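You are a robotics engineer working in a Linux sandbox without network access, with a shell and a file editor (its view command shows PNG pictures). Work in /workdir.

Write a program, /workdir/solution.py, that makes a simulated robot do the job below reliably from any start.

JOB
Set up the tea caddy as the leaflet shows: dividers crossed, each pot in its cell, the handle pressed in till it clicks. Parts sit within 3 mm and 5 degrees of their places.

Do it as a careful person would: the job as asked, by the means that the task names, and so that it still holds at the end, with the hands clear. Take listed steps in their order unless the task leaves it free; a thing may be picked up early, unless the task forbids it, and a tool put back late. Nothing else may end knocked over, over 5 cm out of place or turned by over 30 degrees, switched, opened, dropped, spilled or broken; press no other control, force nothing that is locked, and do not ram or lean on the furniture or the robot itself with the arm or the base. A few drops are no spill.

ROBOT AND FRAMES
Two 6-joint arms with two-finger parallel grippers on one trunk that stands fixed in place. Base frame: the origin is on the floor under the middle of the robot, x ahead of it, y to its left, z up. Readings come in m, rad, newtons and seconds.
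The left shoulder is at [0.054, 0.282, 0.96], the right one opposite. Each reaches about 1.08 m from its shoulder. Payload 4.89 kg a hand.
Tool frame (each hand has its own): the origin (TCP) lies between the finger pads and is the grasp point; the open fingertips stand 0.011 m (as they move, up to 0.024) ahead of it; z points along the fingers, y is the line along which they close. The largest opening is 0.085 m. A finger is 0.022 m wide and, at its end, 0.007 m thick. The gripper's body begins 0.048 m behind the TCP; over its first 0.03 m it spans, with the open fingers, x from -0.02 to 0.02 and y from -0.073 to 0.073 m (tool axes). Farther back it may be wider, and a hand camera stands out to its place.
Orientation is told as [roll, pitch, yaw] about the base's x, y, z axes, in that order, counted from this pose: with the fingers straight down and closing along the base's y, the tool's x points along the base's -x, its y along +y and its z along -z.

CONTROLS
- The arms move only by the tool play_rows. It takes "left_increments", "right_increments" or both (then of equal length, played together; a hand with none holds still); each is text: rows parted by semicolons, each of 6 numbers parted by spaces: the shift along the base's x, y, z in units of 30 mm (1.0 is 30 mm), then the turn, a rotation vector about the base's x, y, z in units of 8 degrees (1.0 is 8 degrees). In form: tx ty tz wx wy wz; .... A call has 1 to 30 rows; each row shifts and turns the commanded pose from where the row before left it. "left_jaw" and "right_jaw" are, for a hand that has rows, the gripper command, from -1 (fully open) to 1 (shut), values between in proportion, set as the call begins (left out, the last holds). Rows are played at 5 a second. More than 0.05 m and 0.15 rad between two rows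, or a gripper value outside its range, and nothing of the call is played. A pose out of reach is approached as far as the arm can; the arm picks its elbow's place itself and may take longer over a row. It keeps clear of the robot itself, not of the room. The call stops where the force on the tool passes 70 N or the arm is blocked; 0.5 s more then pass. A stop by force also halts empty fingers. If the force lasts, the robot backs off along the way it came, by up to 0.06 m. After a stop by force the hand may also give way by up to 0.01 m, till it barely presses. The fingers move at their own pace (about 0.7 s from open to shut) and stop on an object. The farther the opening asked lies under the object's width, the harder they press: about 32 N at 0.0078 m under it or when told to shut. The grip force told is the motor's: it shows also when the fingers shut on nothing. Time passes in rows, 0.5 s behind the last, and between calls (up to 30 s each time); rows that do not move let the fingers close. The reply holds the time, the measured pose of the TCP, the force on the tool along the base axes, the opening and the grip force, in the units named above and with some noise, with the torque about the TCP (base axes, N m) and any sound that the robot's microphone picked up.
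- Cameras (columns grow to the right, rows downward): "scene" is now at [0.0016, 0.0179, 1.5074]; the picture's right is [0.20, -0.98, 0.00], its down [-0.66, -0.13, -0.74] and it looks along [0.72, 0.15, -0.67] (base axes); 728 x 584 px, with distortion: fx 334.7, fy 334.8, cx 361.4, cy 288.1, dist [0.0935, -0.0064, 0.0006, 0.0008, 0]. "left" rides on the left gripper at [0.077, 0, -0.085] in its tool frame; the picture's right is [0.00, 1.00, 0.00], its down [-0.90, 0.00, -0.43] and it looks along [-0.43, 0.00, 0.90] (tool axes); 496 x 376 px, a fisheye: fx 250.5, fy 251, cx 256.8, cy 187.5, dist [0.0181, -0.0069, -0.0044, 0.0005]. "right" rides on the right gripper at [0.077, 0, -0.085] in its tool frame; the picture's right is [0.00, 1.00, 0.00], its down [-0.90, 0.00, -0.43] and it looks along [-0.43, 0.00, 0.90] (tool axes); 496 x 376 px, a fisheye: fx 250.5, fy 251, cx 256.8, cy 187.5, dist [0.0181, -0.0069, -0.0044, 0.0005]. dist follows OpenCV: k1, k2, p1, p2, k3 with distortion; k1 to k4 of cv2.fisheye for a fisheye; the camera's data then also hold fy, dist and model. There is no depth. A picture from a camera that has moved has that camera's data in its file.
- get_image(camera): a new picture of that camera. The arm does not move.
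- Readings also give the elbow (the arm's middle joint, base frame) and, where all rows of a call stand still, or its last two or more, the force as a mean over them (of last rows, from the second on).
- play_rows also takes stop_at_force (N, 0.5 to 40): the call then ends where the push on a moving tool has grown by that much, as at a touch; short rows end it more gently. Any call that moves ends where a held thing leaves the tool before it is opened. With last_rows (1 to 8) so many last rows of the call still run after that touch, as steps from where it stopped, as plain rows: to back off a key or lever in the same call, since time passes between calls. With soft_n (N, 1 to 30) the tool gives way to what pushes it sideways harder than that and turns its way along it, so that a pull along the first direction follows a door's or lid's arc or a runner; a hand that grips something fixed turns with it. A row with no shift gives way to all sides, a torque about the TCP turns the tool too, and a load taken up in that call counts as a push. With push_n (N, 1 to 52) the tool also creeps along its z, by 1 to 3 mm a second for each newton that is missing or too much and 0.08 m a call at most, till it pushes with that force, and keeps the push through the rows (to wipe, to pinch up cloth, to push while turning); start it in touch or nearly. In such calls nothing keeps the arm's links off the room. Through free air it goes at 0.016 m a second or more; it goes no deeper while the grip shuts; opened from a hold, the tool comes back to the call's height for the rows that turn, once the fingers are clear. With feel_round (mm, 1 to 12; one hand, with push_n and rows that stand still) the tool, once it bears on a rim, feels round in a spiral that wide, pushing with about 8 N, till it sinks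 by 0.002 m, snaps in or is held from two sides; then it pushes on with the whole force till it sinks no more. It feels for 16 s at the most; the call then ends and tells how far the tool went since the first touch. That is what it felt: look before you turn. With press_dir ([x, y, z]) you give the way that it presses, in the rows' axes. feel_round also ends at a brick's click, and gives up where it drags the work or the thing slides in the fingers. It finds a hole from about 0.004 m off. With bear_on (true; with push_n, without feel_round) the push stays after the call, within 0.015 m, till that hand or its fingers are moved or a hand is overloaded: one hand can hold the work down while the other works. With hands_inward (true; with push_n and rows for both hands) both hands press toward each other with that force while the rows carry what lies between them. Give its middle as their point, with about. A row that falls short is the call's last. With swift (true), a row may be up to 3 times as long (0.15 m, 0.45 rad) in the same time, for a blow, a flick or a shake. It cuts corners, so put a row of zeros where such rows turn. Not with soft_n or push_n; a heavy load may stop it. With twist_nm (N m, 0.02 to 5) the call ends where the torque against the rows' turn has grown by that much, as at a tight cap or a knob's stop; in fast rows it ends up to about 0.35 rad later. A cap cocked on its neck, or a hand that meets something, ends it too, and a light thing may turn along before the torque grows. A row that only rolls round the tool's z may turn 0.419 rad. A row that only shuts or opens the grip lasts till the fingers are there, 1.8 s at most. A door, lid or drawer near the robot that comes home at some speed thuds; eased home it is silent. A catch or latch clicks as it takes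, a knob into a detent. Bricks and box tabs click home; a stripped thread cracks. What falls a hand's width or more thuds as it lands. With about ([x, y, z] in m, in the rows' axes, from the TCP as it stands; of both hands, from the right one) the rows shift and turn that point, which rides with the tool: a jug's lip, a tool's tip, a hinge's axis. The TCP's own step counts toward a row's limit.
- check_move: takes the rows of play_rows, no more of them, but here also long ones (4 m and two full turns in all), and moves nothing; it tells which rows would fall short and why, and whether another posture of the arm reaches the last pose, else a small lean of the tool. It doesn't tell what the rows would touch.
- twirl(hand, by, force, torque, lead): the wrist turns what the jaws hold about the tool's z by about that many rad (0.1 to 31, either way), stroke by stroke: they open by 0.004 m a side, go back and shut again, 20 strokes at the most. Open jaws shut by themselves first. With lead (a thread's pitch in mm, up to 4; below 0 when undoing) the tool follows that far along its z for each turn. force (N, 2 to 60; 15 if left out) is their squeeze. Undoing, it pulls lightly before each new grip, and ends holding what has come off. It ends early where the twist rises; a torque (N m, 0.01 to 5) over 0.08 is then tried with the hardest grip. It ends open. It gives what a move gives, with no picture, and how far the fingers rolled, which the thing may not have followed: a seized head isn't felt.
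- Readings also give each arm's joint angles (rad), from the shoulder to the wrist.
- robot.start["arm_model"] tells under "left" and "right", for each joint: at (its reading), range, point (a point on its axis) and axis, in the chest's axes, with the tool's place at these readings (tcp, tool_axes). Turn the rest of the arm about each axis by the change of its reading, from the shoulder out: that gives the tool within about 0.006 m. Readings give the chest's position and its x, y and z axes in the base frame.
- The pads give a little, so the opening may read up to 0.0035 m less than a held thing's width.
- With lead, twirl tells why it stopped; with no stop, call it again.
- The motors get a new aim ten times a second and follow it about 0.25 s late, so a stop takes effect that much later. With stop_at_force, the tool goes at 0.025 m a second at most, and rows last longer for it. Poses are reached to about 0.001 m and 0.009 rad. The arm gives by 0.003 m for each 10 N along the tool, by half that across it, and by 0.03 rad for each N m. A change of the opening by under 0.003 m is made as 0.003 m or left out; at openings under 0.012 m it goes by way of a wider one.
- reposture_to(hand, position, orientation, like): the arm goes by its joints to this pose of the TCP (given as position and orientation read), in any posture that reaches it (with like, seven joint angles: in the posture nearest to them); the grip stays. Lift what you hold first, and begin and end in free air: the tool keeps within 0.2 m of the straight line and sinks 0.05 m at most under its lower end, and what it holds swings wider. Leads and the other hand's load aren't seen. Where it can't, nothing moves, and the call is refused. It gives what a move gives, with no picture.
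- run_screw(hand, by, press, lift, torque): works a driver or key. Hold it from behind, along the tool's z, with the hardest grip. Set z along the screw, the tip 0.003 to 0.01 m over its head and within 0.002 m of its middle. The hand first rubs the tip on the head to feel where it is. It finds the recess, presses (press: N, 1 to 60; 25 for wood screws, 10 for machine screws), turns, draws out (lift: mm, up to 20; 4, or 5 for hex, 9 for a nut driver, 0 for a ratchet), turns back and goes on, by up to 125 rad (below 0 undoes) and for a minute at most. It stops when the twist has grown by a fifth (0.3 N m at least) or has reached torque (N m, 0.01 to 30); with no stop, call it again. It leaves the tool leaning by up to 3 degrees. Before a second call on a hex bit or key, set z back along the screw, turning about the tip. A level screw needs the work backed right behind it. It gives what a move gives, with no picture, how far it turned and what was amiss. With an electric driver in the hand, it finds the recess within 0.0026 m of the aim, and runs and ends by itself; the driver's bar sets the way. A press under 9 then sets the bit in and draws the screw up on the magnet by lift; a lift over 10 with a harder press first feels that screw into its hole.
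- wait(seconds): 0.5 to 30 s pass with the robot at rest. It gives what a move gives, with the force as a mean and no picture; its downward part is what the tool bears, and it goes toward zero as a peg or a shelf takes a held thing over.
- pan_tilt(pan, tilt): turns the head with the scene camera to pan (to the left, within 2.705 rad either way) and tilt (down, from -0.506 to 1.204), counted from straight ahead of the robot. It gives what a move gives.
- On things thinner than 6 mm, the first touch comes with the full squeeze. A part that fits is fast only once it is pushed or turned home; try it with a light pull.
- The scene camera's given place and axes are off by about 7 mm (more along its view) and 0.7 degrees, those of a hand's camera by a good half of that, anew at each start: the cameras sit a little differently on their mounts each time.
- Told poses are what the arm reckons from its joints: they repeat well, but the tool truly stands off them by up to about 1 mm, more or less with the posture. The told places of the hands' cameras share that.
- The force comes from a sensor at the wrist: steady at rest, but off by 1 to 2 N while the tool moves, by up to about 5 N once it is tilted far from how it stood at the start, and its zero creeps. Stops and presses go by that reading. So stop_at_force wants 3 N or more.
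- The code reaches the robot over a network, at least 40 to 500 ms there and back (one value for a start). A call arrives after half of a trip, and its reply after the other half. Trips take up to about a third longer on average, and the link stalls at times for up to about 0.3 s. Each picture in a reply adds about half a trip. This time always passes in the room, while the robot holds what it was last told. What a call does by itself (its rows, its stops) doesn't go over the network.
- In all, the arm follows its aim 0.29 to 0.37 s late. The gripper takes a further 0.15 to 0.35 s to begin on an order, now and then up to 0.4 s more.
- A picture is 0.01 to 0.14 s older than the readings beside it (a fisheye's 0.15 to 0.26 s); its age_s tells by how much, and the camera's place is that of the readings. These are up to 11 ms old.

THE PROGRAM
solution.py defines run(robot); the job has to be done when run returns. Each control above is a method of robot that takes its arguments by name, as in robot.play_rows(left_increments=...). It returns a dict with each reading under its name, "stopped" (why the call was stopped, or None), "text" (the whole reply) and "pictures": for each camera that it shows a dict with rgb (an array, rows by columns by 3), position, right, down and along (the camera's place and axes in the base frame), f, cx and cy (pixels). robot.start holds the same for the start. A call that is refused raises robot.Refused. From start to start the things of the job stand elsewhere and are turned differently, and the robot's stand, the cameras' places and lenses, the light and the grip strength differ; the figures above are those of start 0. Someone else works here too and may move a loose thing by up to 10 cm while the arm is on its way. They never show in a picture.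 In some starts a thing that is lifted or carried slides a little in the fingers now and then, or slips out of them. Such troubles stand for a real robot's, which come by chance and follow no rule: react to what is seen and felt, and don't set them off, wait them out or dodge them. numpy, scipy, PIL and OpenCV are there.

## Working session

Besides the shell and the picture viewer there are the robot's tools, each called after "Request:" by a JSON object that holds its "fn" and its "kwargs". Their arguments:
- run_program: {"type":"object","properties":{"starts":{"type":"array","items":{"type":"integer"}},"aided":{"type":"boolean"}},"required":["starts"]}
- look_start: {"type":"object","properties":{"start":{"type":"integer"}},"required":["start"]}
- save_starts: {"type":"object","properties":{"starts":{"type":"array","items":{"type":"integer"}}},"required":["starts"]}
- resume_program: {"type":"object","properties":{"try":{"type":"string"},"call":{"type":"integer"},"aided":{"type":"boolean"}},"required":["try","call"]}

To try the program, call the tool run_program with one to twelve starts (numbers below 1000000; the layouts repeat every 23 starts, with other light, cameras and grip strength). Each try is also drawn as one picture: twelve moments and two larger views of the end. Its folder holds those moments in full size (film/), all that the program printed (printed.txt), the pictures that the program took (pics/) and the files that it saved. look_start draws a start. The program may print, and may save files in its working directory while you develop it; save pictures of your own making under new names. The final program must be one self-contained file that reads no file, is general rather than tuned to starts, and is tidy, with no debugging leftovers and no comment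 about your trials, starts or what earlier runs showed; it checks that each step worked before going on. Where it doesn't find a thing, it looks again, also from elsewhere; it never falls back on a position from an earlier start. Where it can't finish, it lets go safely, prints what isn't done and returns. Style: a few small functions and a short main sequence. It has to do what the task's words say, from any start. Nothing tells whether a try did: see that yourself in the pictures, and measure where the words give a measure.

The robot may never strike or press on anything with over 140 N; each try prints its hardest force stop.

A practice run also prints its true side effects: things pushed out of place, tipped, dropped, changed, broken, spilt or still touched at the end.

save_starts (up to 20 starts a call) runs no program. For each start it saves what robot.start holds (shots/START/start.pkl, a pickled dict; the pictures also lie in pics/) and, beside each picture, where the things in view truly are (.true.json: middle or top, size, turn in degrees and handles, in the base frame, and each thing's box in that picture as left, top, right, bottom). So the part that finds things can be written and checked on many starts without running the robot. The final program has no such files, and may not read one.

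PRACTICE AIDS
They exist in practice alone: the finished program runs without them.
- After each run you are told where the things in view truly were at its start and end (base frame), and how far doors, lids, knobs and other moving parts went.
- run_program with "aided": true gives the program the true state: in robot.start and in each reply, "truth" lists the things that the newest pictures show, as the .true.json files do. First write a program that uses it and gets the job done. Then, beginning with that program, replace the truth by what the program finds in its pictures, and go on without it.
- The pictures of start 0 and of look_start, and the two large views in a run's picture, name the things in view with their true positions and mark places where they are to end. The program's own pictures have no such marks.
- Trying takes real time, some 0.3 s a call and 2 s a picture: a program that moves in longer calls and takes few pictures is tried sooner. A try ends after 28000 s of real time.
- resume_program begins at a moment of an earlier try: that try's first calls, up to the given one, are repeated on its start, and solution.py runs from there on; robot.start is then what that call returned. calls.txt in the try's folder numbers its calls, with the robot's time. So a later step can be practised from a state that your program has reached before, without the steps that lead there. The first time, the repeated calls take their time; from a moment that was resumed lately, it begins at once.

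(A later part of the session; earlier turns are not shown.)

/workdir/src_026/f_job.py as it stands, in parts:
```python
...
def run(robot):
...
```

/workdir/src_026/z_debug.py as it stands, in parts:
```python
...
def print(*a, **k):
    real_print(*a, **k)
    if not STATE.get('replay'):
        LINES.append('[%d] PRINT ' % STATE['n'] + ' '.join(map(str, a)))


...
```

```bash
cd /workdir && cat src/e_plan.py; cat dev/story.sh dev/ends.py; ls runs | tail -30
```

```text
# ---------------------------------------------------------------- travelling

def skyline(things):
    """For each centimetre of the table, the height that clears everything near it."""
    heights = np.full((256, 256), TABLE_HEIGHT + 0.072)
    for thing in things:
        np.maximum.at(heights, tuple(np.rint(thing.points[:, :2].T / 0.01).astype(int) % 256), thing.points[:, 2])
    return ndimage.maximum_filter(heights, 7, mode="wrap") + 0.014


def headroom(heights, body, pose):
    """How far a pose must be raised for these points of the hand to pass over everything."""
    points = apply(pose, body)
    return max(0.0, (heights[tuple(np.rint(points[:, :2].T / 0.01).astype(int) % 256)] - points[:, 2]).max())


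def pad_axes(tool):
    """A tool's axes, turned about the line on which the fingers close so that z rises most steeply."""
    closing, axes = tool[:3, 1], np.eye(4)
    up = unit(UP - closing[2] * closing)
    axes[:3, :3] = np.column_stack([np.cross(closing, up), closing, up])
    return axes


def backed_off(heights, body, pose, things=()):
    """A pose drawn up until these points of the hand pass over everything.

    It goes along the pads, or straight up where less of `things` is in the way.
    """
    def blocked(way):
        return sum(thing.hides(pose[:3, 3] + 100 * way, apply(pose, body) + 4 * MM * way).sum() for thing in things)

    way = min(pad_axes(pose)[:3, 2], UP, key=blocked)
    for _ in range(3):
        pose = frame(*way / way[2] * headroom(heights, body, pose)) @ pose
    return pose


def hand_points(opening, shape=None, pose=None):
    points = gripper(round(opening / MM)).points[::3]
    return points if shape is None else np.vstack([points, apply(pose, shape.points[::5])])


def travel(scene, arm, goal, opening=None, alone=True):
    """Lifts the hand, takes it over everything in its way, and ends at a safe height over `goal`."""
    other, load = scene.partner(arm), scene.riders(arm)
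    if alone and norm((other.aim - other.rest)[:3, 3]) > 0.02:
        travel(scene, other, other.rest, alone=False)
    heights = skyline(scene.unheld)
    body = hand_points(opening or arm.opening, *[item for part in load for item in (part.shape, part.local)])
    for _ in range(3):
        start, end = backed_off(heights, body, arm.aim, scene.unheld if load else ()), backed_off(heights, body, goal)
        lift = (start - arm.aim)[:3, 3]
        rise = [frame(*by * unit(lift)) @ arm.aim for by in (0.004, 0.014, 0.034) if by < norm(lift)]
        rise += [start, start] if lift[2] > 0.01 else []
        if lift[2] > 0.02 and opening:
            arm.go(start, step=0.025, still=0)
            rise = []
        poses = arm.line(start, end)
        lifts = ndimage.maximum_filter1d([headroom(heights, body, pose) for pose in poses], 3)
        over = [raised(pose, by) for pose, by in zip(poses[:-1], lifts)]
        arrived = arm.go(*rise, *over, end, opening=opening, step=0.048)
        if load and not arm.holds_on:
            raise Mishap(f"the {load[0].name} slipped out")
        if arrived:
            return
    raise Mishap(f"the {arm.hand} arm did not get through")


# ---------------------------------------------------------------- planning

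MEETING_POINT = np.array([0.72, 0.02, TABLE_HEIGHT + 0.1])
HANDLE_ASIDE = frame(0, -61 * MM, 8 * MM)
RELEASE, NARROW = 10 * MM, 6 * MM

# `tool` is the tool's pose in the part's frame. The fingers tip a divider in its slot by `rock`
# where the hand needs the room. A target is a place on a carrier or, with none, on the table;
# its `depth` is how far the part goes in there.
Grip = collections.namedtuple("Grip", "cost tool width opening rock", defaults=[np.eye(4)])
Target = collections.namedtuple("Target", "carrier place depth", defaults=[0.0])


def pose_of(target):
    return target.carrier.pose @ target.place if target.carrier else target.place


def hand_at(tool, opening, margin=0.0):
    hand = Thing("hand", gripper(round(opening / MM), margin), None)
    hand.pose = tool
    return hand


def clearance(scene, part, tool, opening):
    """The least gap between the gripper and anything but the part."""
    hand = hand_at(tool, opening)
    points = apply(tool, hand.shape.points)
    points = points[points[:, 2] < TABLE_HEIGHT + 0.135]
    gaps = [0.02, *(points[:, 2] - TABLE_HEIGHT)]
    for other in scene.others(part):
        if len(points) and min(gaps) > 0 and norm(other.middle - tool[:3, 3]) < 0.3:
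            gaps.append(other.distance(points).min())
            if gaps[-1] < 0.02:
                gaps.append(hand.distance(other.points).min())
    return min(gaps)


def has_room(things, tool, opening, margin):
    """Whether the open hand can come down along its pads to this pose, with a margin at its sides."""
    hand, far = hand_at(tool, opening, margin), 100 * pad_axes(tool)[:3, 2]
    points = apply(tool, hand.shape.points)
    points = points[points[:, 2] < TABLE_HEIGHT + 0.135]
    return all(points[:, 2] > TABLE_HEIGHT + 0.5 * MM) and not any(
        thing.hides(tool[:3, 3] + far, points).any() or hand.hides(tool[:3, 3] - far, apply(thing.pose, thing.shape.points)).any()
        for thing in things if norm(thing.middle - tool[:3, 3]) < 0.25)


def doubt(scene, tool):
    """How many grips or pushes much like this one have come to nothing."""
    return sum(norm((tool - miss)[:3, 3]) < 0.012 and abs(tool[:3, 1] @ miss[:3, 1]) > 0.8 for miss in scene.misses)


def holds(shape):
    """The grips by which a standing shape is set in its place, leaning more or less along the pads."""
    handling = HANDLING[shape]
    for lean, along in itertools.product(np.array([0, 10, 20, 30, 40, 45, -15, -30, -45]) * DEG, handling.places):
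        tips = frame(along, 0, handling.tips + 0.011 * abs(np.sin(lean)), pitch=-lean)
        yield Grip(8 * abs(along), tips @ DOWN @ frame(z=-fingertip(handling.width)), handling.width, handling.opening)


@functools.cache
def pinches(shape):
    """Grips from all sides of a shape."""
    grips, closing = [], {"x": frame(yaw=np.pi / 2), "y": np.eye(4), "z": frame(roll=np.pi / 2)}
    sides, leans = np.arange(4) * 90 * DEG, np.arange(-3, 4) * 15 * DEG
    for rank, (axis, width, xs, zs, depths) in enumerate(PINCHES[shape]):
        shut, width = gripper(round(width) + 2), width * MM
        turns = shape.turns[::2] if shape is POT and axis == "y" else (0.0, np.pi)
        for x, z, depth, side, lean in itertools.product({*xs, *np.negative(xs)}, zs, depths, sides, leans):
            tips = frame(x * MM, 0, z * MM) @ closing[axis] @ frame(pitch=side) @ frame(z=depth * MM - 0.011 * abs(np.sin(lean)))
            tool = tips @ frame(pitch=lean) @ frame(z=-fingertip(width))
            cost = 0.15 * rank + 0.4 * (depth < depths[0]) + 0.003 * abs(x)
            for turn in turns:
                turned = frame(yaw=turn) @ tool if len(turns) > 2 else tool @ frame(yaw=turn)
                if shut.distance(apply(inv(turned), shape.points[::4])).min() > 0:
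                    grips.append(Grip(cost, turned, width, min(width + 0.014, 0.085)))
    return sorted(grips, key=cost_of)


def best_turn(scene, arm, part, pose, tool, opening, heights):
    """The cost and turn of the best of a symmetric part's like poses, for a hand that holds it so."""
    best = (np.inf, None)
    body = hand_points(opening, part.shape, inv(tool))
    turns = [(arm.strain(pose @ frame(yaw=turn) @ tool), frame(yaw=turn)) for turn in part.shape.turns]
    for strain, turn in sorted(turns, key=cost_of):
        if strain >= best[0]:
            break
        hand = pose @ turn @ tool
        cost = max(strain, arm.strain(backed_off(heights, body, hand))) + doubt(scene, hand)
        if cost < best[0]:
            gap = clearance(scene, part, hand, opening)
            best = min(best, (cost + max(0, 0.8 - gap / 0.012) if gap > MM else np.inf, turn), key=cost_of)
    return best


def best_grip(scene, arm, part, target):
    """The least awkward grip by which an arm takes a part straight to a target, or None."""
    best, heights, end = Grip(np.inf, None, 0, 0), skyline(scene.others(part)), pose_of(target)
    rolls = [0.0]
    if part.shape in (SHORT, LONG) and tilt(part.pose) < 15 * DEG:
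        rolls += [angle * DEG - np.arcsin(part.pose[2, 1]) for angle in (-6, 0, 6)]
    for grip, roll in itertools.product(holds(part.shape), rolls):
        rock, cost = frame(z=6 * MM, roll=roll) @ frame(z=-6 * MM), grip.cost + abs(roll)
        start = part.pose @ rock
        least = [min(arm.strain(pose @ frame(yaw=turn) @ grip.tool) for turn in part.shape.turns) for pose in (start, end)]
        if cost + sum(least) < best.cost:
            take, turn = best_turn(scene, arm, part, start, grip.tool, grip.opening, heights)
            cost += take + best_turn(scene, arm, part, end, grip.tool, grip.width + RELEASE, heights)[0]
            if cost < best.cost and has_room(scene.things, start @ turn @ grip.tool, grip.opening, 0.7 * MM):
                best = grip._replace(cost=cost, tool=turn @ grip.tool, rock=rock)
    return best if best.cost < np.inf else None


def setters(scene, part):
    """The arms that may set a part in place. The left one, whose camera is calibrated, comes first."""
    return scene.arms if part.shape is POT else [scene.left]


def free_spots(scene, part):
    """Roomy spots on the table, in between the places where the things stood."""
    ground = np.array([*scene.caddy.middle[:2], TABLE_HEIGHT]) + grid(0.4, 0.02)
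    ground = ground[scene.beyond(ground) < -0.025]
    room = np.min([other.distance(ground + 0.015 * UP) for other in scene.others(part)], axis=0)
    costs = norm(ground - MEETING_POINT, axis=1) / 5 - np.minimum(room, 0.08)
    return distinct([ground[i] for i in np.argsort(costs) if room[i] > 0.035], np.array, 0.05)[:6]


def stopovers(scene, part):
    """Targets where a part can wait: free spots for a pot, free slots of the rack for the others."""
    if part.shape is POT:
        return [Target(None, frame(*spot)) for spot in free_spots(scene, part)]
    slots = [HANDLE_ASIDE, part.slot] if part.shape is HANDLE else [part.slot, scene.parts[1].slot]
    taken = [rider.local[1, 3] for rider in scene.riders(scene.rack)]
    return [Target(scene.rack, slot) for slot in slots if all(abs(slot[1, 3] - y) > 0.02 for y in taken)]


def meeting(scene, shape, grips):
    """The pose in which both hands can hold a shape by their grips (a dict by arm), or None."""
    left, right = (grips[arm].tool for arm in scene.arms)
    if not -0.2 < left[:3, 2] @ right[:3, 2] < 0.4 or norm((left - right)[:3, 3]) < 0.035:
        return None
    up, across = -unit(left[:3, 2] + right[:3, 2]), unit(right[:3, 2] - left[:3, 2])
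    pose = np.eye(4)
    pose[:3, :3] = np.cross(across, up), across, up
    pose[:3, 3] = MEETING_POINT - apply(pose, (left + right)[:3, 3] / 2)
    body = np.vstack([shape.points[::5], apply(left, hand_points(0.04)), apply(right, hand_points(0.04))])
    pose = raised(pose, headroom(skyline(scene.unheld), body, pose))
    for arm, back in itertools.product(scene.arms, (0.1, 0.0, 0.03)):
        mine, other = grips[arm], grips[scene.partner(arm)]
        hand = hand_at(mine.tool @ frame(z=-back), mine.opening + RELEASE)
        if arm.strain(pose @ hand.pose) == np.inf:
            return None
        if back < 0.1 and hand.distance(hand_at(other.tool, other.opening).points).min() < 8 * MM:
            return None
    return pose


def passes(scene, part, arm, grip, finals):
    """The steps that take a part from this grip to one of `finals` by way of the other hand, or None."""
    other = scene.partner(arm)
    for final in finals[other]:
        if meeting(scene, part.shape, {arm: grip, other: final}) is not None:
            return [(other, final)]
    for helping in pinches(part.shape):
        if helping.cost < 0.4 and meeting(scene, part.shape, {arm: grip, other: helping}) is not None:
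            for final in finals[arm]:
                if meeting(scene, part.shape, {arm: final, other: helping}) is not None:
                    return [(other, helping), (arm, final)]
    return None


def open_pinches(scene, part, margin):
    """The arms and pinches that can get at a fallen part, the best first."""
    pose, heights = part.pose, skyline(scene.things)
    options = [(grip.cost + arm.strain(pose @ grip.tool) + (not arm.calibrated) + doubt(scene, pose @ grip.tool), arm, grip)
               for arm in scene.arms for grip in pinches(part.shape)]
    for _, arm, grip in sorted((option for option in options if option[0] < np.inf), key=cost_of):
        over = backed_off(heights, hand_points(grip.opening), pose @ grip.tool)
        if arm.strain(raised(over, 0.02)) < np.inf and has_room(scene.things, pose @ grip.tool, grip.opening, margin):
            yield arm, grip


def plan_rescue(scene, part, targets):
    """Steps that pinch a fallen part and pass it from hand to hand until it is held rightly, or None."""
    finals, heights = {arm: [] for arm in scene.arms}, skyline(scene.others(part))
    for arm, grip in itertools.product(setters(scene, part), sorted(holds(part.shape), key=cost_of)[:5]):
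        if any(best_turn(scene, arm, part, pose_of(target), grip.tool, grip.width + RELEASE, heights)[0] < np.inf
               for target in targets):
            finals[arm] += [grip._replace(tool=frame(yaw=turn) @ grip.tool) for turn in part.shape.turns]
    for arm, grip in open_pinches(scene, part, 2 * MM):
        steps = passes(scene, part, arm, grip, finals)
        if steps:
            return [(arm, grip), *steps]
    return None


def plan(scene, part, targets):
    """The steps, each an arm and its grip, that take a part to one of the targets, or None."""
    for target, arm in itertools.product(targets[:1 if part.carrier else None], setters(scene, part)):
        grip = best_grip(scene, arm, part, target)
        if grip:
            return [(arm, grip)]
    return plan_rescue(scene, part, targets)


def slides(scene, part):
    """The level ways in which a part can slide freely, the best first: a pose with y along it, and a length."""
    options, inner, others = [], apply(part.pose, part.shape.inner) + MM * UP, scene.others(part)
    limit, least = max(0.02, scene.beyond(part.middle)), [min(0, other.distance(inner).min() - MM) for other in others]
    lengthwise = np.arctan2(*part.pose[1::-1, 2 if part.shape is POT else 0])
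    for angle in np.arange(24) * 15 * DEG:
        way = frame(*part.middle, yaw=lengthwise + angle)
        for length in np.arange(1, 51) * 4 * MM:
            shift = length * way[:3, 1]
            beyond = scene.beyond(part.middle + shift)
            if beyond > limit or any(other.distance(inner + shift).min() < gap for other, gap in zip(others, least)):
                break
            if round(length / MM) % 20 == 0:
                cost = length + 2 * max(0, beyond + 0.025) + 0.25 * abs(np.cos(angle)) + doubt(scene, way)
                options.append((cost, way, length))
    return sorted(options, key=cost_of)


def helpful_slides(scene, part):
    """First the slides that end where the part can be pinched, then those that gain most room."""
    def room(point):
        return min(0.05, *(other.distance(point[None])[0] for other in scene.others(part)))

    start, rest = part.pose, []
    for cost, way, length in slides(scene, part):
        gain = room(part.middle + length * way[:3, 1]) - room(part.middle)
        part.pose = frame(*length * way[:3, 1]) @ start
        free, part.pose = any(open_pinches(scene, part, 5 * MM)), start
        if free:
            yield way, length
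        elif gain > 2 * MM:
            rest.append((cost - 10 * gain, way, length))
    yield from (option[1:] for option in sorted(rest, key=cost_of))


def stands_behind(arm, part, way):
    """Poses in which the fingertips stand low behind a part, ready to push it along a way; the best first."""
    options, points = [], apply(inv(way) @ part.pose, part.shape.points)
    points = points[abs(points[:, 0]) < 0.012]
    rear = points[points[:, 1] < points[:, 1].min() + 5 * MM]
    for share, lean, yaw in itertools.product((0.3, 0.5, 0.7), np.arange(-2, 3) * 20 * DEG, np.arange(8) * 45 * DEG):
        height = rear[:, 2].min() + share * np.ptp(rear[:, 2]) + 0.013 * abs(np.sin(lean))
        tool = way @ frame(0, rear[:, 1].min() - 0.022, height, pitch=lean, yaw=yaw) @ DOWN @ frame(z=-fingertip(NARROW))
        options.append((share + abs(np.sin(2 * yaw)) + arm.strain(tool), tool))
    return [tool for cost, tool in sorted(options, key=cost_of) if cost < np.inf]


def plan_push(scene, part):
    """The arm, its start and its shift that push a fallen part out of a tight spot."""
    for way, length in helpful_slides(scene, part):
        shift = (length + 0.011) * way[:3, 1]
        for arm, tool in ((arm, tool) for arm in scene.arms for tool in stands_behind(arm, part, way)):
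            poses = [frame(*share * shift) @ tool for share in np.linspace(1, 0, 10)]
            if has_room(scene.things, tool, NARROW, 2 * MM) and all(
                    arm.strain(raised(pose, 0.09)) < np.inf and has_room(scene.others(part), pose, NARROW, MM) for pose in poses):
                scene.misses.append(way)
                return arm, tool, shift
    raise Stuck(f"no way was found to move the {part.name}")
#!/bin/bash
# story.sh run [from] : the main events
grep -E "PLAN|DRAG|TUMBLED|PRINT|INJECT|gripped|lowered|LEFT" runs/$1/debug.txt | sed -E 's/\[([0-9]+) [^]]*cpu([0-9]+)\]/\1/; s/ +/ /g; s/first short divider/S1/; s/second short divider/S2/; s/long divider/L/; s/ pot//; s/ mm over its seat//; s/lowered to/low/; s/array//g; s/views [0-9] //; s/Trying again: //' | awk -v f=${2:-0} '{n=$1; gsub(/[^0-9]/,"",n); if (n+0>=f) print}' | python -c "
import sys,re
out=''
for l in sys.stdin:
    l=l.strip()
    if 'PLAN' in l: l=re.sub(r\", '\(.*?\)'\",'',l).replace(\"'\",'').replace('cost ','')
    if 'gripped' in l: l=re.sub(r'gripped .* w','g',l)
    if 'LEFT' in l: continue
    if 'TUMBLED' in l: l=re.sub(r'\(\S+ \S+ \S+ \|','(',l)[:${W:-170}]
    out+=('\n' if re.search('PLAN|TUMB|DRAG',l) else '; ')+l
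print(out)
"
# usage: lines "start cx cy yaw | S S L tea sugar cardamom ginger coffee milk handle" (x y in mm each)
import sys, numpy as np
H = dict(L=(0,0), tea=(-59,29.5), sugar=(0,29.5), card=(59,29.5), ginger=(-59,-29.5), coffee=(0,-29.5), milk=(59,-29.5), handle=(0,0))
for line in sys.stdin:
    v = [float(t) for t in line.replace('|',' ').split()]
    if not v: continue
    s, c, yaw, p = int(v[0]), np.array(v[1:3]), np.radians(v[3]), np.array(v[4:]).reshape(-1, 2)
    R = np.array([[np.cos(yaw), -np.sin(yaw)], [np.sin(yaw), np.cos(yaw)]])
    q = (p - c) @ R
    homes = np.array([(29.5*np.sign(q[0,0]),0), (-29.5*np.sign(q[0,0]),0), *H.values()])
    d = np.linalg.norm(q - homes, axis=1)
    print(s, 'max %.1f' % d.max(), np.round(d, 1), 'mean shift', np.round((q - homes)[3:9].mean(0), 1))
018_start21
019_start10
019_start17
019_start19
019_start3
020_start17
021_start17
022_start1
022_start12
022_start13
022_start4
022_start7
022_start9
023_start23
023_start24
023_start25
023_start26
023_start27
023_start28
023_start29
023_start30
024_start31
024_start32
024_start33
024_start34
024_start35
024_start36
024_start37
024_start38
025_start37
```

Request:
{"fn": "run_program", "kwargs": {"starts": [39,40,41,42,43,44,45,46]}}

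```text
start 39: the program ran to its end; ended at 586 s after 259 calls; force stops 0; side effects: none; picture: runs/026_start39/film.png
truly, at the start (base frame, m): tea caddy middle [0.828, 0.098, 0.766], turned -11.0 degrees; short divider middle [0.794, 0.305, 0.769], turned 21.0 degrees; short divider middle [0.807, 0.273, 0.769], turned 21.0 degrees; long divider middle [0.782, 0.338, 0.769], turned 21.0 degrees; tea pot middle [0.65, -0.109, 0.777], turned 82.0 degrees; sugar pot middle [0.658, 0.0, 0.777], turned -29.0 degrees; cardamom pot middle [0.857, -0.047, 0.777], turned 160.0 degrees; ginger pot middle [0.769, -0.108, 0.777], turned 98.0 degrees; coffee pot middle [0.948, -0.141, 0.777], turned 115.0 degrees; milk powder pot middle [0.849, -0.129, 0.777], turned -93.0 degrees; caddy handle middle [0.767, 0.375, 0.804], turned 21.0 degrees; chai carton middle [0.705, -0.255, 0.751], turned -86.0 degrees; cocoa carton middle [0.783, -0.251, 0.75], turned -95.0 degrees; green mailer left inner wall middle [0.782, -0.349, 0.741], turned to -0.0 degrees (shut 90.0, open 0.0); green mailer left front ear middle [0.703, -0.423, 0.741], turned to -0.0 degrees (shut 90.0, open 0.0); toffee carton middle [0.861, -0.255, 0.75], turned -87.0 degrees
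truly, at the end (base frame, m): tea caddy middle [0.829, 0.099, 0.766], turned -11.0 degrees; short divider middle [0.858, 0.094, 0.771], turned -101.0 degrees; short divider middle [0.8, 0.105, 0.771], turned -101.0 degrees; long divider middle [0.829, 0.099, 0.771], turned -11.0 degrees; tea pot middle [0.777, 0.139, 0.787], turned 108.0 degrees; sugar pot middle [0.834, 0.128, 0.787], turned -29.0 degrees; cardamom pot middle [0.893, 0.117, 0.787], turned -180.0 degrees; ginger pot middle [0.765, 0.082, 0.787], turned 68.0 degrees; coffee pot middle [0.822, 0.07, 0.787], turned 174.0 degrees; milk powder pot middle [0.881, 0.059, 0.787], turned -43.0 degrees; caddy handle middle [0.829, 0.099, 0.814], turned -11.0 degrees; green mailer left front ear middle [0.703, -0.423, 0.741], turned to -0.0 degrees (shut 90.0, open 0.0); chai carton middle [0.705, -0.255, 0.751], turned -86.0 degrees
truly, parts that move: green mailer left inner wall turns from 90 (shut) to 0 (open) degrees: -0 at the start, -0 to -0 on the way, -0 at the end; green mailer left front ear turns from 90 (shut) to 0 (open) degrees: -0 at the start, -0 to -0 on the way, -0 at the end; green mailer left wall top turns from 90 (shut) to 0 (open) degrees: -0 at the start, -0 to -0 on the way, -0 at the end
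Trying again: the sugar pot slipped out.

start 40: the program ran to its end; ended at 393 s after 184 calls; force stops 0; side effects: none; picture: runs/026_start40/film.png
truly, at the start (base frame, m): tea caddy middle [0.82, 0.096, 0.766], turned -95.0 degrees; short divider middle [0.776, 0.303, 0.769], turned -13.0 degrees; short divider middle [0.768, 0.269, 0.769], turned -13.0 degrees; long divider middle [0.784, 0.338, 0.769], turned -13.0 degrees; tea pot middle [0.752, -0.149, 0.777], turned 70.0 degrees; sugar pot middle [0.973, -0.013, 0.777], turned 108.0 degrees; cardamom pot middle [0.859, -0.074, 0.777], turned 163.0 degrees; ginger pot middle [0.688, 0.075, 0.777], turned 18.0 degrees; coffee pot middle [0.869, -0.181, 0.777], turned -8.0 degrees; milk powder pot middle [0.962, 0.188, 0.777], turned 160.0 degrees; caddy handle middle [0.793, 0.376, 0.804], turned -13.0 degrees; divider rack middle [0.781, 0.327, 0.75], turned -103.0 degrees; chai carton middle [0.705, -0.255, 0.751], turned -86.0 degrees; cocoa carton middle [0.783, -0.251, 0.75], turned -95.0 degrees; green mailer left front ear middle [0.703, -0.423, 0.741], turned to -0.0 degrees (shut 90.0, open 0.0); green mailer left inner wall middle [0.782, -0.349, 0.741], turned to -0.0 degrees (shut 90.0, open 0.0)
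truly, at the end (base frame, m): tea caddy middle [0.82, 0.096, 0.766], turned -95.0 degrees; short divider middle [0.817, 0.066, 0.771], turned -5.0 degrees; short divider middle [0.823, 0.125, 0.771], turned -5.0 degrees; long divider middle [0.821, 0.095, 0.771], turned -95.0 degrees; tea pot middle [0.855, 0.152, 0.787], turned 51.0 degrees; sugar pot middle [0.849, 0.093, 0.787], turned 94.0 degrees; cardamom pot middle [0.845, 0.034, 0.787], turned 171.0 degrees; ginger pot middle [0.796, 0.157, 0.787], turned -17.0 degrees; coffee pot middle [0.79, 0.099, 0.787], turned -5.0 degrees; milk powder pot middle [0.785, 0.039, 0.787], turned 147.0 degrees; caddy handle middle [0.82, 0.096, 0.814], turned -95.0 degrees; green mailer left front ear middle [0.703, -0.423, 0.741], turned to -0.0 degrees (shut 90.0, open 0.0); green mailer front wall middle [0.702, -0.53, 0.741], turned to 0.0 degrees (shut 90.0, open 0.0)
truly, parts that move: green mailer left front ear turns from 90 (shut) to 0 (open) degrees: -0 at the start, -0 to -0 on the way, -0 at the end; green mailer left inner wall turns from 90 (shut) to 0 (open) degrees: -0 at the start, -0 to -0 on the way, -0 at the end; green mailer front wall turns from 90 (shut) to 0 (open) degrees: 0 at the start, 0 to 0 on the way, 0 at the end

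start 41: the program ran to its end; ended at 429 s after 183 calls; force stops 0; side effects: none; picture: runs/026_start41/film.png
truly, at the start (base frame, m): tea caddy middle [0.864, 0.23, 0.766], turned 85.0 degrees; short divider middle [0.812, 0.412, 0.769], turned 0.0 degrees; short divider middle [0.812, 0.377, 0.769], turned 0.0 degrees; long divider middle [0.812, 0.447, 0.769], turned 0.0 degrees; tea pot middle [0.783, 0.027, 0.777], turned -179.0 degrees; sugar pot middle [0.965, 0.027, 0.777], turned -113.0 degrees; cardamom pot middle [0.686, -0.007, 0.777], turned 146.0 degrees; ginger pot middle [0.698, 0.285, 0.777], turned 75.0 degrees; coffee pot middle [0.884, 0.044, 0.777], turned -94.0 degrees; milk powder pot middle [0.703, 0.184, 0.777], turned 125.0 degrees; caddy handle middle [0.813, 0.487, 0.804], turned 0.0 degrees; divider rack middle [0.812, 0.436, 0.75], turned -90.0 degrees; chai carton middle [0.705, -0.155, 0.751], turned -86.0 degrees; cocoa carton middle [0.783, -0.151, 0.75], turned -95.0 degrees
truly, at the end (base frame, m): tea caddy middle [0.864, 0.23, 0.766], turned 85.0 degrees; short divider middle [0.866, 0.259, 0.771], turned -5.0 degrees; short divider middle [0.862, 0.2, 0.771], turned -5.0 degrees; long divider middle [0.864, 0.23, 0.771], turned 85.0 degrees; tea pot middle [0.83, 0.174, 0.787], turned 155.0 degrees; sugar pot middle [0.835, 0.232, 0.787], turned -73.0 degrees; cardamom pot middle [0.84, 0.292, 0.787], turned 163.0 degrees; ginger pot middle [0.889, 0.169, 0.787], turned 33.0 degrees; coffee pot middle [0.893, 0.227, 0.787], turned -50.0 degrees; milk powder pot middle [0.899, 0.286, 0.787], turned 127.0 degrees; caddy handle middle [0.864, 0.23, 0.814], turned 85.0 degrees; green mailer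 left front ear middle [0.703, -0.323, 0.741], turned to -0.0 degrees (shut 90.0, open 0.0)
truly, parts that move: green mailer left front ear turns from 90 (shut) to 0 (open) degrees: -0 at the start, -0 to -0 on the way, -0 at the end; green mailer left inner wall turns from 90 (shut) to 0 (open) degrees: -0 at the start, -0 to -0 on the way, -0 at the end; green mailer left wall top turns from 90 (shut) to 0 (open) degrees: -0 at the start, -0 to -0 on the way, -0 at the end

start 42: the program ran to its end; ended at 393 s after 175 calls; force stops 0; side effects: none; picture: runs/026_start42/film.png
truly, at the start (base frame, m): tea caddy middle [0.755, 0.094, 0.766], turned -88.0 degrees; short divider middle [0.858, 0.298, 0.769], turned -2.0 degrees; short divider middle [0.857, 0.263, 0.769], turned -2.0 degrees; long divider middle [0.86, 0.333, 0.769], turned -2.0 degrees; tea pot middle [0.74, -0.074, 0.777], turned -87.0 degrees; sugar pot middle [0.623, 0.103, 0.777], turned 96.0 degrees; cardamom pot middle [0.931, 0.103, 0.777], turned -7.0 degrees; ginger pot middle [0.663, -0.103, 0.777], turned 119.0 degrees; coffee pot middle [0.824, -0.158, 0.777], turned -78.0 degrees; milk powder pot middle [0.631, 0.015, 0.777], turned -49.0 degrees; caddy handle middle [0.861, 0.373, 0.804], turned -2.0 degrees; chai carton middle [0.655, -0.255, 0.751], turned -86.0 degrees; cocoa carton middle [0.733, -0.251, 0.75], turned -95.0 degrees; toffee carton middle [0.811, -0.255, 0.75], turned -87.0 degrees; green mailer left inner wall middle [0.732, -0.349, 0.741], turned to -0.0 degrees (shut 90.0, open 0.0); green mailer left wall top middle [0.732, -0.38, 0.741], turned to -0.0 degrees (shut 90.0, open 0.0)
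truly, at the end (base frame, m): tea caddy middle [0.756, 0.094, 0.766], turned -88.0 degrees; short divider middle [0.758, 0.064, 0.771], turned 2.0 degrees; short divider middle [0.755, 0.123, 0.771], turned 2.0 degrees; long divider middle [0.757, 0.094, 0.771], turned -88.0 degrees; tea pot middle [0.784, 0.153, 0.787], turned -107.0 degrees; sugar pot middle [0.786, 0.094, 0.787], turned 73.0 degrees; cardamom pot middle [0.788, 0.035, 0.787], turned 5.0 degrees; ginger pot middle [0.726, 0.151, 0.787], turned 103.0 degrees; coffee pot middle [0.725, 0.092, 0.787], turned -61.0 degrees; milk powder pot middle [0.728, 0.034, 0.787], turned -41.0 degrees; caddy handle middle [0.756, 0.094, 0.814], turned -88.0 degrees; chai carton middle [0.655, -0.255, 0.751], turned -86.0 degrees; green mailer left front ear middle [0.653, -0.423, 0.741], turned to -0.0 degrees (shut 90.0, open 0.0); green mailer front wall middle [0.652, -0.53, 0.741], turned to 0.0 degrees (shut 90.0, open 0.0); green mailer left inner wall middle [0.732, -0.349, 0.741], turned to -0.0 degrees (shut 90.0, open 0.0); green mailer left wall top middle [0.732, -0.38, 0.741], turned to -0.0 degrees (shut 90.0, open 0.0)
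truly, parts that move: green mailer left inner wall turns from 90 (shut) to 0 (open) degrees: -0 at the start, -0 to -0 on the way, -0 at the end; green mailer left wall top turns from 90 (shut) to 0 (open) degrees: -0 at the start, -0 to -0 on the way, -0 at the end; green mailer left front ear turns from 90 (shut) to 0 (open) degrees: -0 at the start, -0 to -0 on the way, -0 at the end; green mailer front wall turns from 90 (shut) to 0 (open) degrees: 0 at the start, 0 to 0 on the way, 0 at the end

start 43: the program ran to its end; ended at 420 s after 179 calls; force stops 0; side effects: none; picture: runs/026_start43/film.png
truly, at the start (base frame, m): tea caddy middle [0.83, 0.09, 0.766], turned -90.0 degrees; short divider middle [0.882, 0.302, 0.769], turned -14.0 degrees; short divider middle [0.873, 0.268, 0.769], turned -14.0 degrees; long divider middle [0.89, 0.336, 0.769], turned -14.0 degrees; tea pot middle [0.685, -0.053, 0.777], turned 87.0 degrees; sugar pot middle [0.841, -0.093, 0.777], turned 107.0 degrees; cardamom pot middle [0.761, -0.081, 0.777], turned -62.0 degrees; ginger pot middle [0.68, 0.065, 0.777], turned 100.0 degrees; coffee pot middle [0.987, -0.029, 0.777], turned 11.0 degrees; milk powder pot middle [0.689, 0.19, 0.777], turned -39.0 degrees; caddy handle middle [0.899, 0.375, 0.804], turned -14.0 degrees; chai carton middle [0.705, -0.255, 0.751], turned -86.0 degrees; cocoa carton middle [0.783, -0.251, 0.75], turned -95.0 degrees; green mailer left inner wall middle [0.782, -0.349, 0.741], turned to -0.0 degrees (shut 90.0, open 0.0); green mailer left front ear middle [0.703, -0.423, 0.741], turned to -0.0 degrees (shut 90.0, open 0.0); green mailer left wall top middle [0.782, -0.38, 0.741], turned to -0.0 degrees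 (shut 90.0, open 0.0)
truly, at the end (base frame, m): tea caddy middle [0.831, 0.089, 0.766], turned -91.0 degrees; short divider middle [0.83, 0.06, 0.771], turned -1.0 degrees; short divider middle [0.831, 0.119, 0.771], turned -1.0 degrees; long divider middle [0.831, 0.09, 0.771], turned -91.0 degrees; tea pot middle [0.861, 0.147, 0.787], turned 66.0 degrees; sugar pot middle [0.86, 0.089, 0.787], turned 98.0 degrees; cardamom pot middle [0.858, 0.03, 0.787], turned -49.0 degrees; ginger pot middle [0.802, 0.148, 0.787], turned 72.0 degrees; coffee pot middle [0.8, 0.09, 0.787], turned -16.0 degrees; milk powder pot middle [0.801, 0.03, 0.787], turned -46.0 degrees; caddy handle middle [0.831, 0.089, 0.814], turned -91.0 degrees; green mailer left front ear middle [0.703, -0.423, 0.741], turned to -0.0 degrees (shut 90.0, open 0.0)
truly, parts that move: green mailer left inner wall turns from 90 (shut) to 0 (open) degrees: -0 at the start, -0 to -0 on the way, -0 at the end; green mailer left front ear turns from 90 (shut) to 0 (open) degrees: -0 at the start, -0 to -0 on the way, -0 at the end; green mailer left wall top turns from 90 (shut) to 0 (open) degrees: -0 at the start, -0 to -0 on the way, -0 at the end

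start 44: the program ran to its end; ended at 391 s after 177 calls; force stops 0; side effects: none; picture: runs/026_start44/film.png
truly, at the start (base frame, m): tea caddy middle [0.731, 0.186, 0.766], turned 10.0 degrees; short divider middle [0.802, 0.378, 0.769], turned -27.0 degrees; short divider middle [0.787, 0.347, 0.769], turned -27.0 degrees; long divider middle [0.818, 0.41, 0.769], turned -27.0 degrees; tea pot middle [0.901, 0.224, 0.777], turned -175.0 degrees; sugar pot middle [0.911, 0.032, 0.777], turned -32.0 degrees; cardamom pot middle [0.621, -0.044, 0.777], turned 156.0 degrees; ginger pot middle [0.822, -0.022, 0.777], turned 162.0 degrees; coffee pot middle [0.646, 0.048, 0.777], turned 138.0 degrees; milk powder pot middle [0.738, 0.045, 0.777], turned 46.0 degrees; caddy handle middle [0.836, 0.445, 0.804], turned -27.0 degrees; chai carton middle [0.655, -0.155, 0.751], turned -86.0 degrees; cocoa carton middle [0.733, -0.151, 0.75], turned -95.0 degrees; divider rack middle [0.813, 0.4, 0.75], turned -117.0 degrees; green mailer left inner wall middle [0.732, -0.249, 0.741], turned to -0.0 degrees (shut 90.0, open 0.0); toffee carton middle [0.811, -0.155, 0.75], turned -87.0 degrees
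truly, at the end (base frame, m): tea caddy middle [0.731, 0.186, 0.766], turned 10.0 degrees; short divider middle [0.76, 0.192, 0.771], turned -80.0 degrees; short divider middle [0.702, 0.182, 0.771], turned -80.0 degrees; long divider middle [0.732, 0.187, 0.771], turned 10.0 degrees; tea pot middle [0.669, 0.205, 0.787], turned 179.0 degrees; sugar pot middle [0.728, 0.215, 0.787], turned -16.0 degrees; cardamom pot middle [0.785, 0.226, 0.787], turned 177.0 degrees; ginger pot middle [0.678, 0.148, 0.787], turned 155.0 degrees; coffee pot middle [0.736, 0.157, 0.787], turned 117.0 degrees; milk powder pot middle [0.794, 0.168, 0.787], turned 24.0 degrees; caddy handle middle [0.731, 0.186, 0.814], turned 10.0 degrees; green mailer left front ear middle [0.653, -0.323, 0.741], turned to -0.0 degrees (shut 90.0, open 0.0); green mailer front wall middle [0.652, -0.43, 0.741], turned to 0.0 degrees (shut 90.0, open 0.0); chai carton middle [0.655, -0.155, 0.751], turned -86.0 degrees
truly, parts that move: green mailer left inner wall turns from 90 (shut) to 0 (open) degrees: -0 at the start, -0 to -0 on the way, -0 at the end; green mailer left front ear turns from 90 (shut) to 0 (open) degrees: -0 at the start, -0 to -0 on the way, -0 at the end; green mailer front wall turns from 90 (shut) to 0 (open) degrees: 0 at the start, 0 to 0 on the way, 0 at the end; green mailer left wall top turns from 90 (shut) to 0 (open) degrees: -0 at the start, -0 to -0 on the way, -0 at the end

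start 45: the program ran to its end; ended at 419 s after 175 calls; force stops 0; side effects: none; picture: runs/026_start45/film.png
truly, at the start (base frame, m): tea caddy middle [0.922, 0.139, 0.766], turned -91.0 degrees; short divider middle [0.788, 0.338, 0.769], turned -18.0 degrees; short divider middle [0.777, 0.305, 0.769], turned -18.0 degrees; long divider middle [0.799, 0.371, 0.769], turned -18.0 degrees; tea pot middle [0.803, 0.134, 0.777], turned -70.0 degrees; sugar pot middle [0.911, -0.117, 0.777], turned 23.0 degrees; cardamom pot middle [0.92, -0.016, 0.777], turned 83.0 degrees; ginger pot middle [0.692, 0.164, 0.777], turned -97.0 degrees; coffee pot middle [0.785, 0.039, 0.777], turned -51.0 degrees; milk powder pot middle [1.001, -0.083, 0.777], turned -20.0 degrees; caddy handle middle [0.811, 0.409, 0.804], turned -18.0 degrees; chai carton middle [0.705, -0.205, 0.751], turned -86.0 degrees; divider rack middle [0.795, 0.361, 0.75], turned -108.0 degrees; cocoa carton middle [0.783, -0.201, 0.75], turned -95.0 degrees; green mailer left front ear middle [0.703, -0.373, 0.741], turned to -0.0 degrees (shut 90.0, open 0.0); green mailer left inner wall middle [0.782, -0.299, 0.741], turned to -0.0 degrees (shut 90.0, open 0.0)
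truly, at the end (base frame, m): tea caddy middle [0.922, 0.139, 0.766], turned -91.0 degrees; short divider middle [0.922, 0.11, 0.771], turned 0.0 degrees; short divider middle [0.922, 0.168, 0.771], turned 0.0 degrees; long divider middle [0.922, 0.139, 0.771], turned 89.0 degrees; tea pot middle [0.952, 0.197, 0.787], turned -84.0 degrees; sugar pot middle [0.951, 0.139, 0.787], turned 16.0 degrees; cardamom pot middle [0.95, 0.079, 0.787], turned 86.0 degrees; ginger pot middle [0.893, 0.197, 0.787], turned -132.0 degrees; coffee pot middle [0.893, 0.139, 0.787], turned -85.0 degrees; milk powder pot middle [0.891, 0.08, 0.787], turned -6.0 degrees; caddy handle middle [0.922, 0.139, 0.814], turned -91.0 degrees; green mailer left front ear middle [0.703, -0.373, 0.741], turned to -0.0 degrees (shut 90.0, open 0.0); green mailer front wall middle [0.702, -0.48, 0.741], turned to 0.0 degrees (shut 90.0, open 0.0); chai carton middle [0.705, -0.205, 0.751], turned -86.0 degrees
truly, parts that move: green mailer left front ear turns from 90 (shut) to 0 (open) degrees: -0 at the start, -0 to -0 on the way, -0 at the end; green mailer left inner wall turns from 90 (shut) to 0 (open) degrees: -0 at the start, -0 to -0 on the way, -0 at the end; green mailer front wall turns from 90 (shut) to 0 (open) degrees: 0 at the start, 0 to 0 on the way, 0 at the end

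start 46: the program ran to its end; ended at 409 s after 176 calls; force stops 0; side effects: none; picture: runs/026_start46/film.png
truly, at the start (base frame, m): tea caddy middle [0.783, 0.134, 0.766], turned -5.0 degrees; short divider middle [0.871, 0.331, 0.769], turned -14.0 degrees; short divider middle [0.862, 0.297, 0.769], turned -14.0 degrees; long divider middle [0.879, 0.365, 0.769], turned -14.0 degrees; tea pot middle [0.712, -0.079, 0.777], turned -19.0 degrees; sugar pot middle [0.972, 0.01, 0.777], turned -180.0 degrees; cardamom pot middle [0.795, -0.121, 0.777], turned 156.0 degrees; ginger pot middle [0.922, -0.114, 0.777], turned -26.0 degrees; coffee pot middle [0.961, 0.147, 0.777], turned 96.0 degrees; milk powder pot middle [0.85, -0.03, 0.777], turned -80.0 degrees; caddy handle middle [0.889, 0.404, 0.804], turned -14.0 degrees; chai carton middle [0.705, -0.205, 0.751], turned -86.0 degrees; cocoa carton middle [0.783, -0.201, 0.75], turned -95.0 degrees; green mailer left front ear middle [0.703, -0.373, 0.741], turned to -0.0 degrees (shut 90.0, open 0.0); green mailer left inner wall middle [0.782, -0.299, 0.741], turned to -0.0 degrees (shut 90.0, open 0.0); green mailer left wall top middle [0.782, -0.33, 0.741], turned to -0.0 degrees (shut 90.0, open 0.0)
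truly, at the end (base frame, m): tea caddy middle [0.783, 0.134, 0.766], turned -5.0 degrees; short divider middle [0.813, 0.131, 0.771], turned -95.0 degrees; short divider middle [0.754, 0.137, 0.771], turned -95.0 degrees; long divider middle [0.784, 0.134, 0.771], turned -5.0 degrees; tea pot middle [0.727, 0.169, 0.787], turned 3.0 degrees; sugar pot middle [0.785, 0.164, 0.787], turned -154.0 degrees; cardamom pot middle [0.845, 0.157, 0.787], turned 176.0 degrees; ginger pot middle [0.722, 0.11, 0.787], turned 29.0 degrees; coffee pot middle [0.781, 0.104, 0.787], turned 134.0 degrees; milk powder pot middle [0.839, 0.099, 0.787], turned -103.0 degrees; caddy handle middle [0.783, 0.134, 0.814], turned -5.0 degrees; green mailer left front ear middle [0.703, -0.373, 0.741], turned to -0.0 degrees (shut 90.0, open 0.0); green mailer front wall middle [0.702, -0.48, 0.741], turned to 0.0 degrees (shut 90.0, open 0.0); chai carton middle [0.705, -0.205, 0.751], turned -86.0 degrees
truly, parts that move: green mailer left front ear turns from 90 (shut) to 0 (open) degrees: -0 at the start, -0 to -0 on the way, -0 at the end; green mailer left inner wall turns from 90 (shut) to 0 (open) degrees: -0 at the start, -0 to -0 on the way, -0 at the end; green mailer left wall top turns from 90 (shut) to 0 (open) degrees: -0 at the start, -0 to -0 on the way, -0 at the end; green mailer front wall turns from 90 (shut) to 0 (open) degrees: 0 at the start, 0 to 0 on the way, 0 at the end
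```

```bash
cd /workdir && cat > dev/ends2.py <<'EOF'
# usage: ends2.py run...  (reads the run folder's report if there is one)
import sys, os
for r in sys.argv[1:]:
    print(r, os.listdir('runs/'+r)[:20])
EOF
python dev/ends2.py 026_start39; python dev/ends.py <<'EOF'
39 829 99 -11 858 94 800 105 829 99 777 139 834 128 893 117 765 82 822 70 881 59 829 99
40 820 96 -95 817 66 823 125 821 95 855 152 849 93 845 34 796 157 790 99 785 39 820 96
41 864 230 85 866 259 862 200 864 230 830 174 835 232 840 292 889 169 893 227 899 286 864 230
42 756 94 -88 758 64 755 123 757 94 784 153 786 94 788 35 726 151 725 92 728 34 756 94
43 831 89 -91 830 60 831 119 831 90 861 147 860 89 858 30 802 148 800 90 801 30 831 89
44 731 186 10 760 192 702 182 732 187 669 205 728 215 785 226 678 148 736 157 794 168 731 186
45 922 139 -91 922 110 922 168 922 139 952 197 951 139 950 79 893 197 893 139 891 80 922 139
46 783 134 -5 813 131 754 137 784 134 727 169 785 164 845 157 722 110 781 104 839 99 783 134
EOF
W=220 dev/story.sh 026_start39
```

```text
026_start39 ['film', 'calls.txt', 'solution.py', 'debug.txt', 'printed.txt', 'pics', 'log.pkl', 'film.png']
39 max 1.4 [0.6 0.4 0.  0.4 0.6 0.5 0.8 1.4 0.4 0. ] mean shift [-0.4  0.1]
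40 max 1.4 [0.7 0.6 1.4 0.5 0.6 1.  0.4 0.7 0.9 0. ] mean shift [0.3 0. ]
41 max 0.8 [0.7 0.8 0.  0.6 0.7 0.7 0.8 0.6 0.5 0. ] mean shift [ 0.  -0.3]
42 max 1.8 [1.1 0.5 1.  1.1 1.2 1.2 1.8 1.8 0.6 0. ] mean shift [0.8 0.1]
43 max 1.6 [0.7 0.7 1.  0.7 0.7 1.6 0.7 1.6 0.7 0. ] mean shift [ 0.  -0.7]
44 max 2.1 [0.9 1.1 1.4 1.2 2.1 1.2 1.3 0.1 0.8 0. ] mean shift [0.7 0.4]
45 max 1.6 [0.7 0.7 0.  0.7 0.7 0.7 1.6 0.7 0.7 0. ] mean shift [ 0.5 -0.3]
46 max 1.4 [0.7 0.6 1.  0.5 0.8 1.4 0.4 0.8 0.5 0. ] mean shift [ 0.2 -0.2]

9 PLAN S1 (left 0.63 w 5); 15 g 4.8; 22 low -0.0
25 PLAN S2 (left 0.90 w 5); 31 g 5.3; 38 low 0.1
41 PLAN handle (left 0.03 w 18); 47 g 18.1; 52 low -1.2
55 PLAN L (left 0.53 w 5); 61 g 4.8; 68 low 20.4; 69 low -0.3
72 PLAN cardamom (left 0.58 w 37); 78 g 37.2; 82 low 6.4; 83 low 6.3
98 TUMBLED cardamom 0.72 ( 0.23 0.53 55.27) middle [892.9 116.3 787.1] truth []
98 PLAN sugar (left 0.00 w 37); 104 g 38.0; [105] PRINT the sugar slipped out.
117 TUMBLED sugar 0.51 ( 91.38 -18.85 -27.47) middle [659.3 1.4 764.4] truth []
117 PLAN sugar (left 0.30 w 74) (right 0.00 w 37); 123 g 74.3; 130 g 38.0; 138 low 0.5
153 TUMBLED sugar 0.62 ( -0.41 -0.27 -38.89) middle [669.8 -2.1 776.7] truth []
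153 PLAN sugar (left 0.01 w 37); 159 g 38.0; 165 low 0.1
168 PLAN tea (left 0.00 w 37); 174 g 38.0; 178 low 1.0
181 PLAN milk powder (left 0.89 w 37); 187 g 37.6; 193 low 0.1
196 PLAN coffee (left 1.80 w 37); 202 g 38.0; 208 low 0.7
211 PLAN ginger (left 0.40 w 37); 217 g 37.6; 222 low 5.3; 223 low 5.3
238 TUMBLED ginger 0.75 ( 0.11 0.64 48.14) middle [765.2 80.8 787.1] truth []
238 PLAN handle (left 0.03 w 18); 244 g 17.6; 253 low 0.3
```

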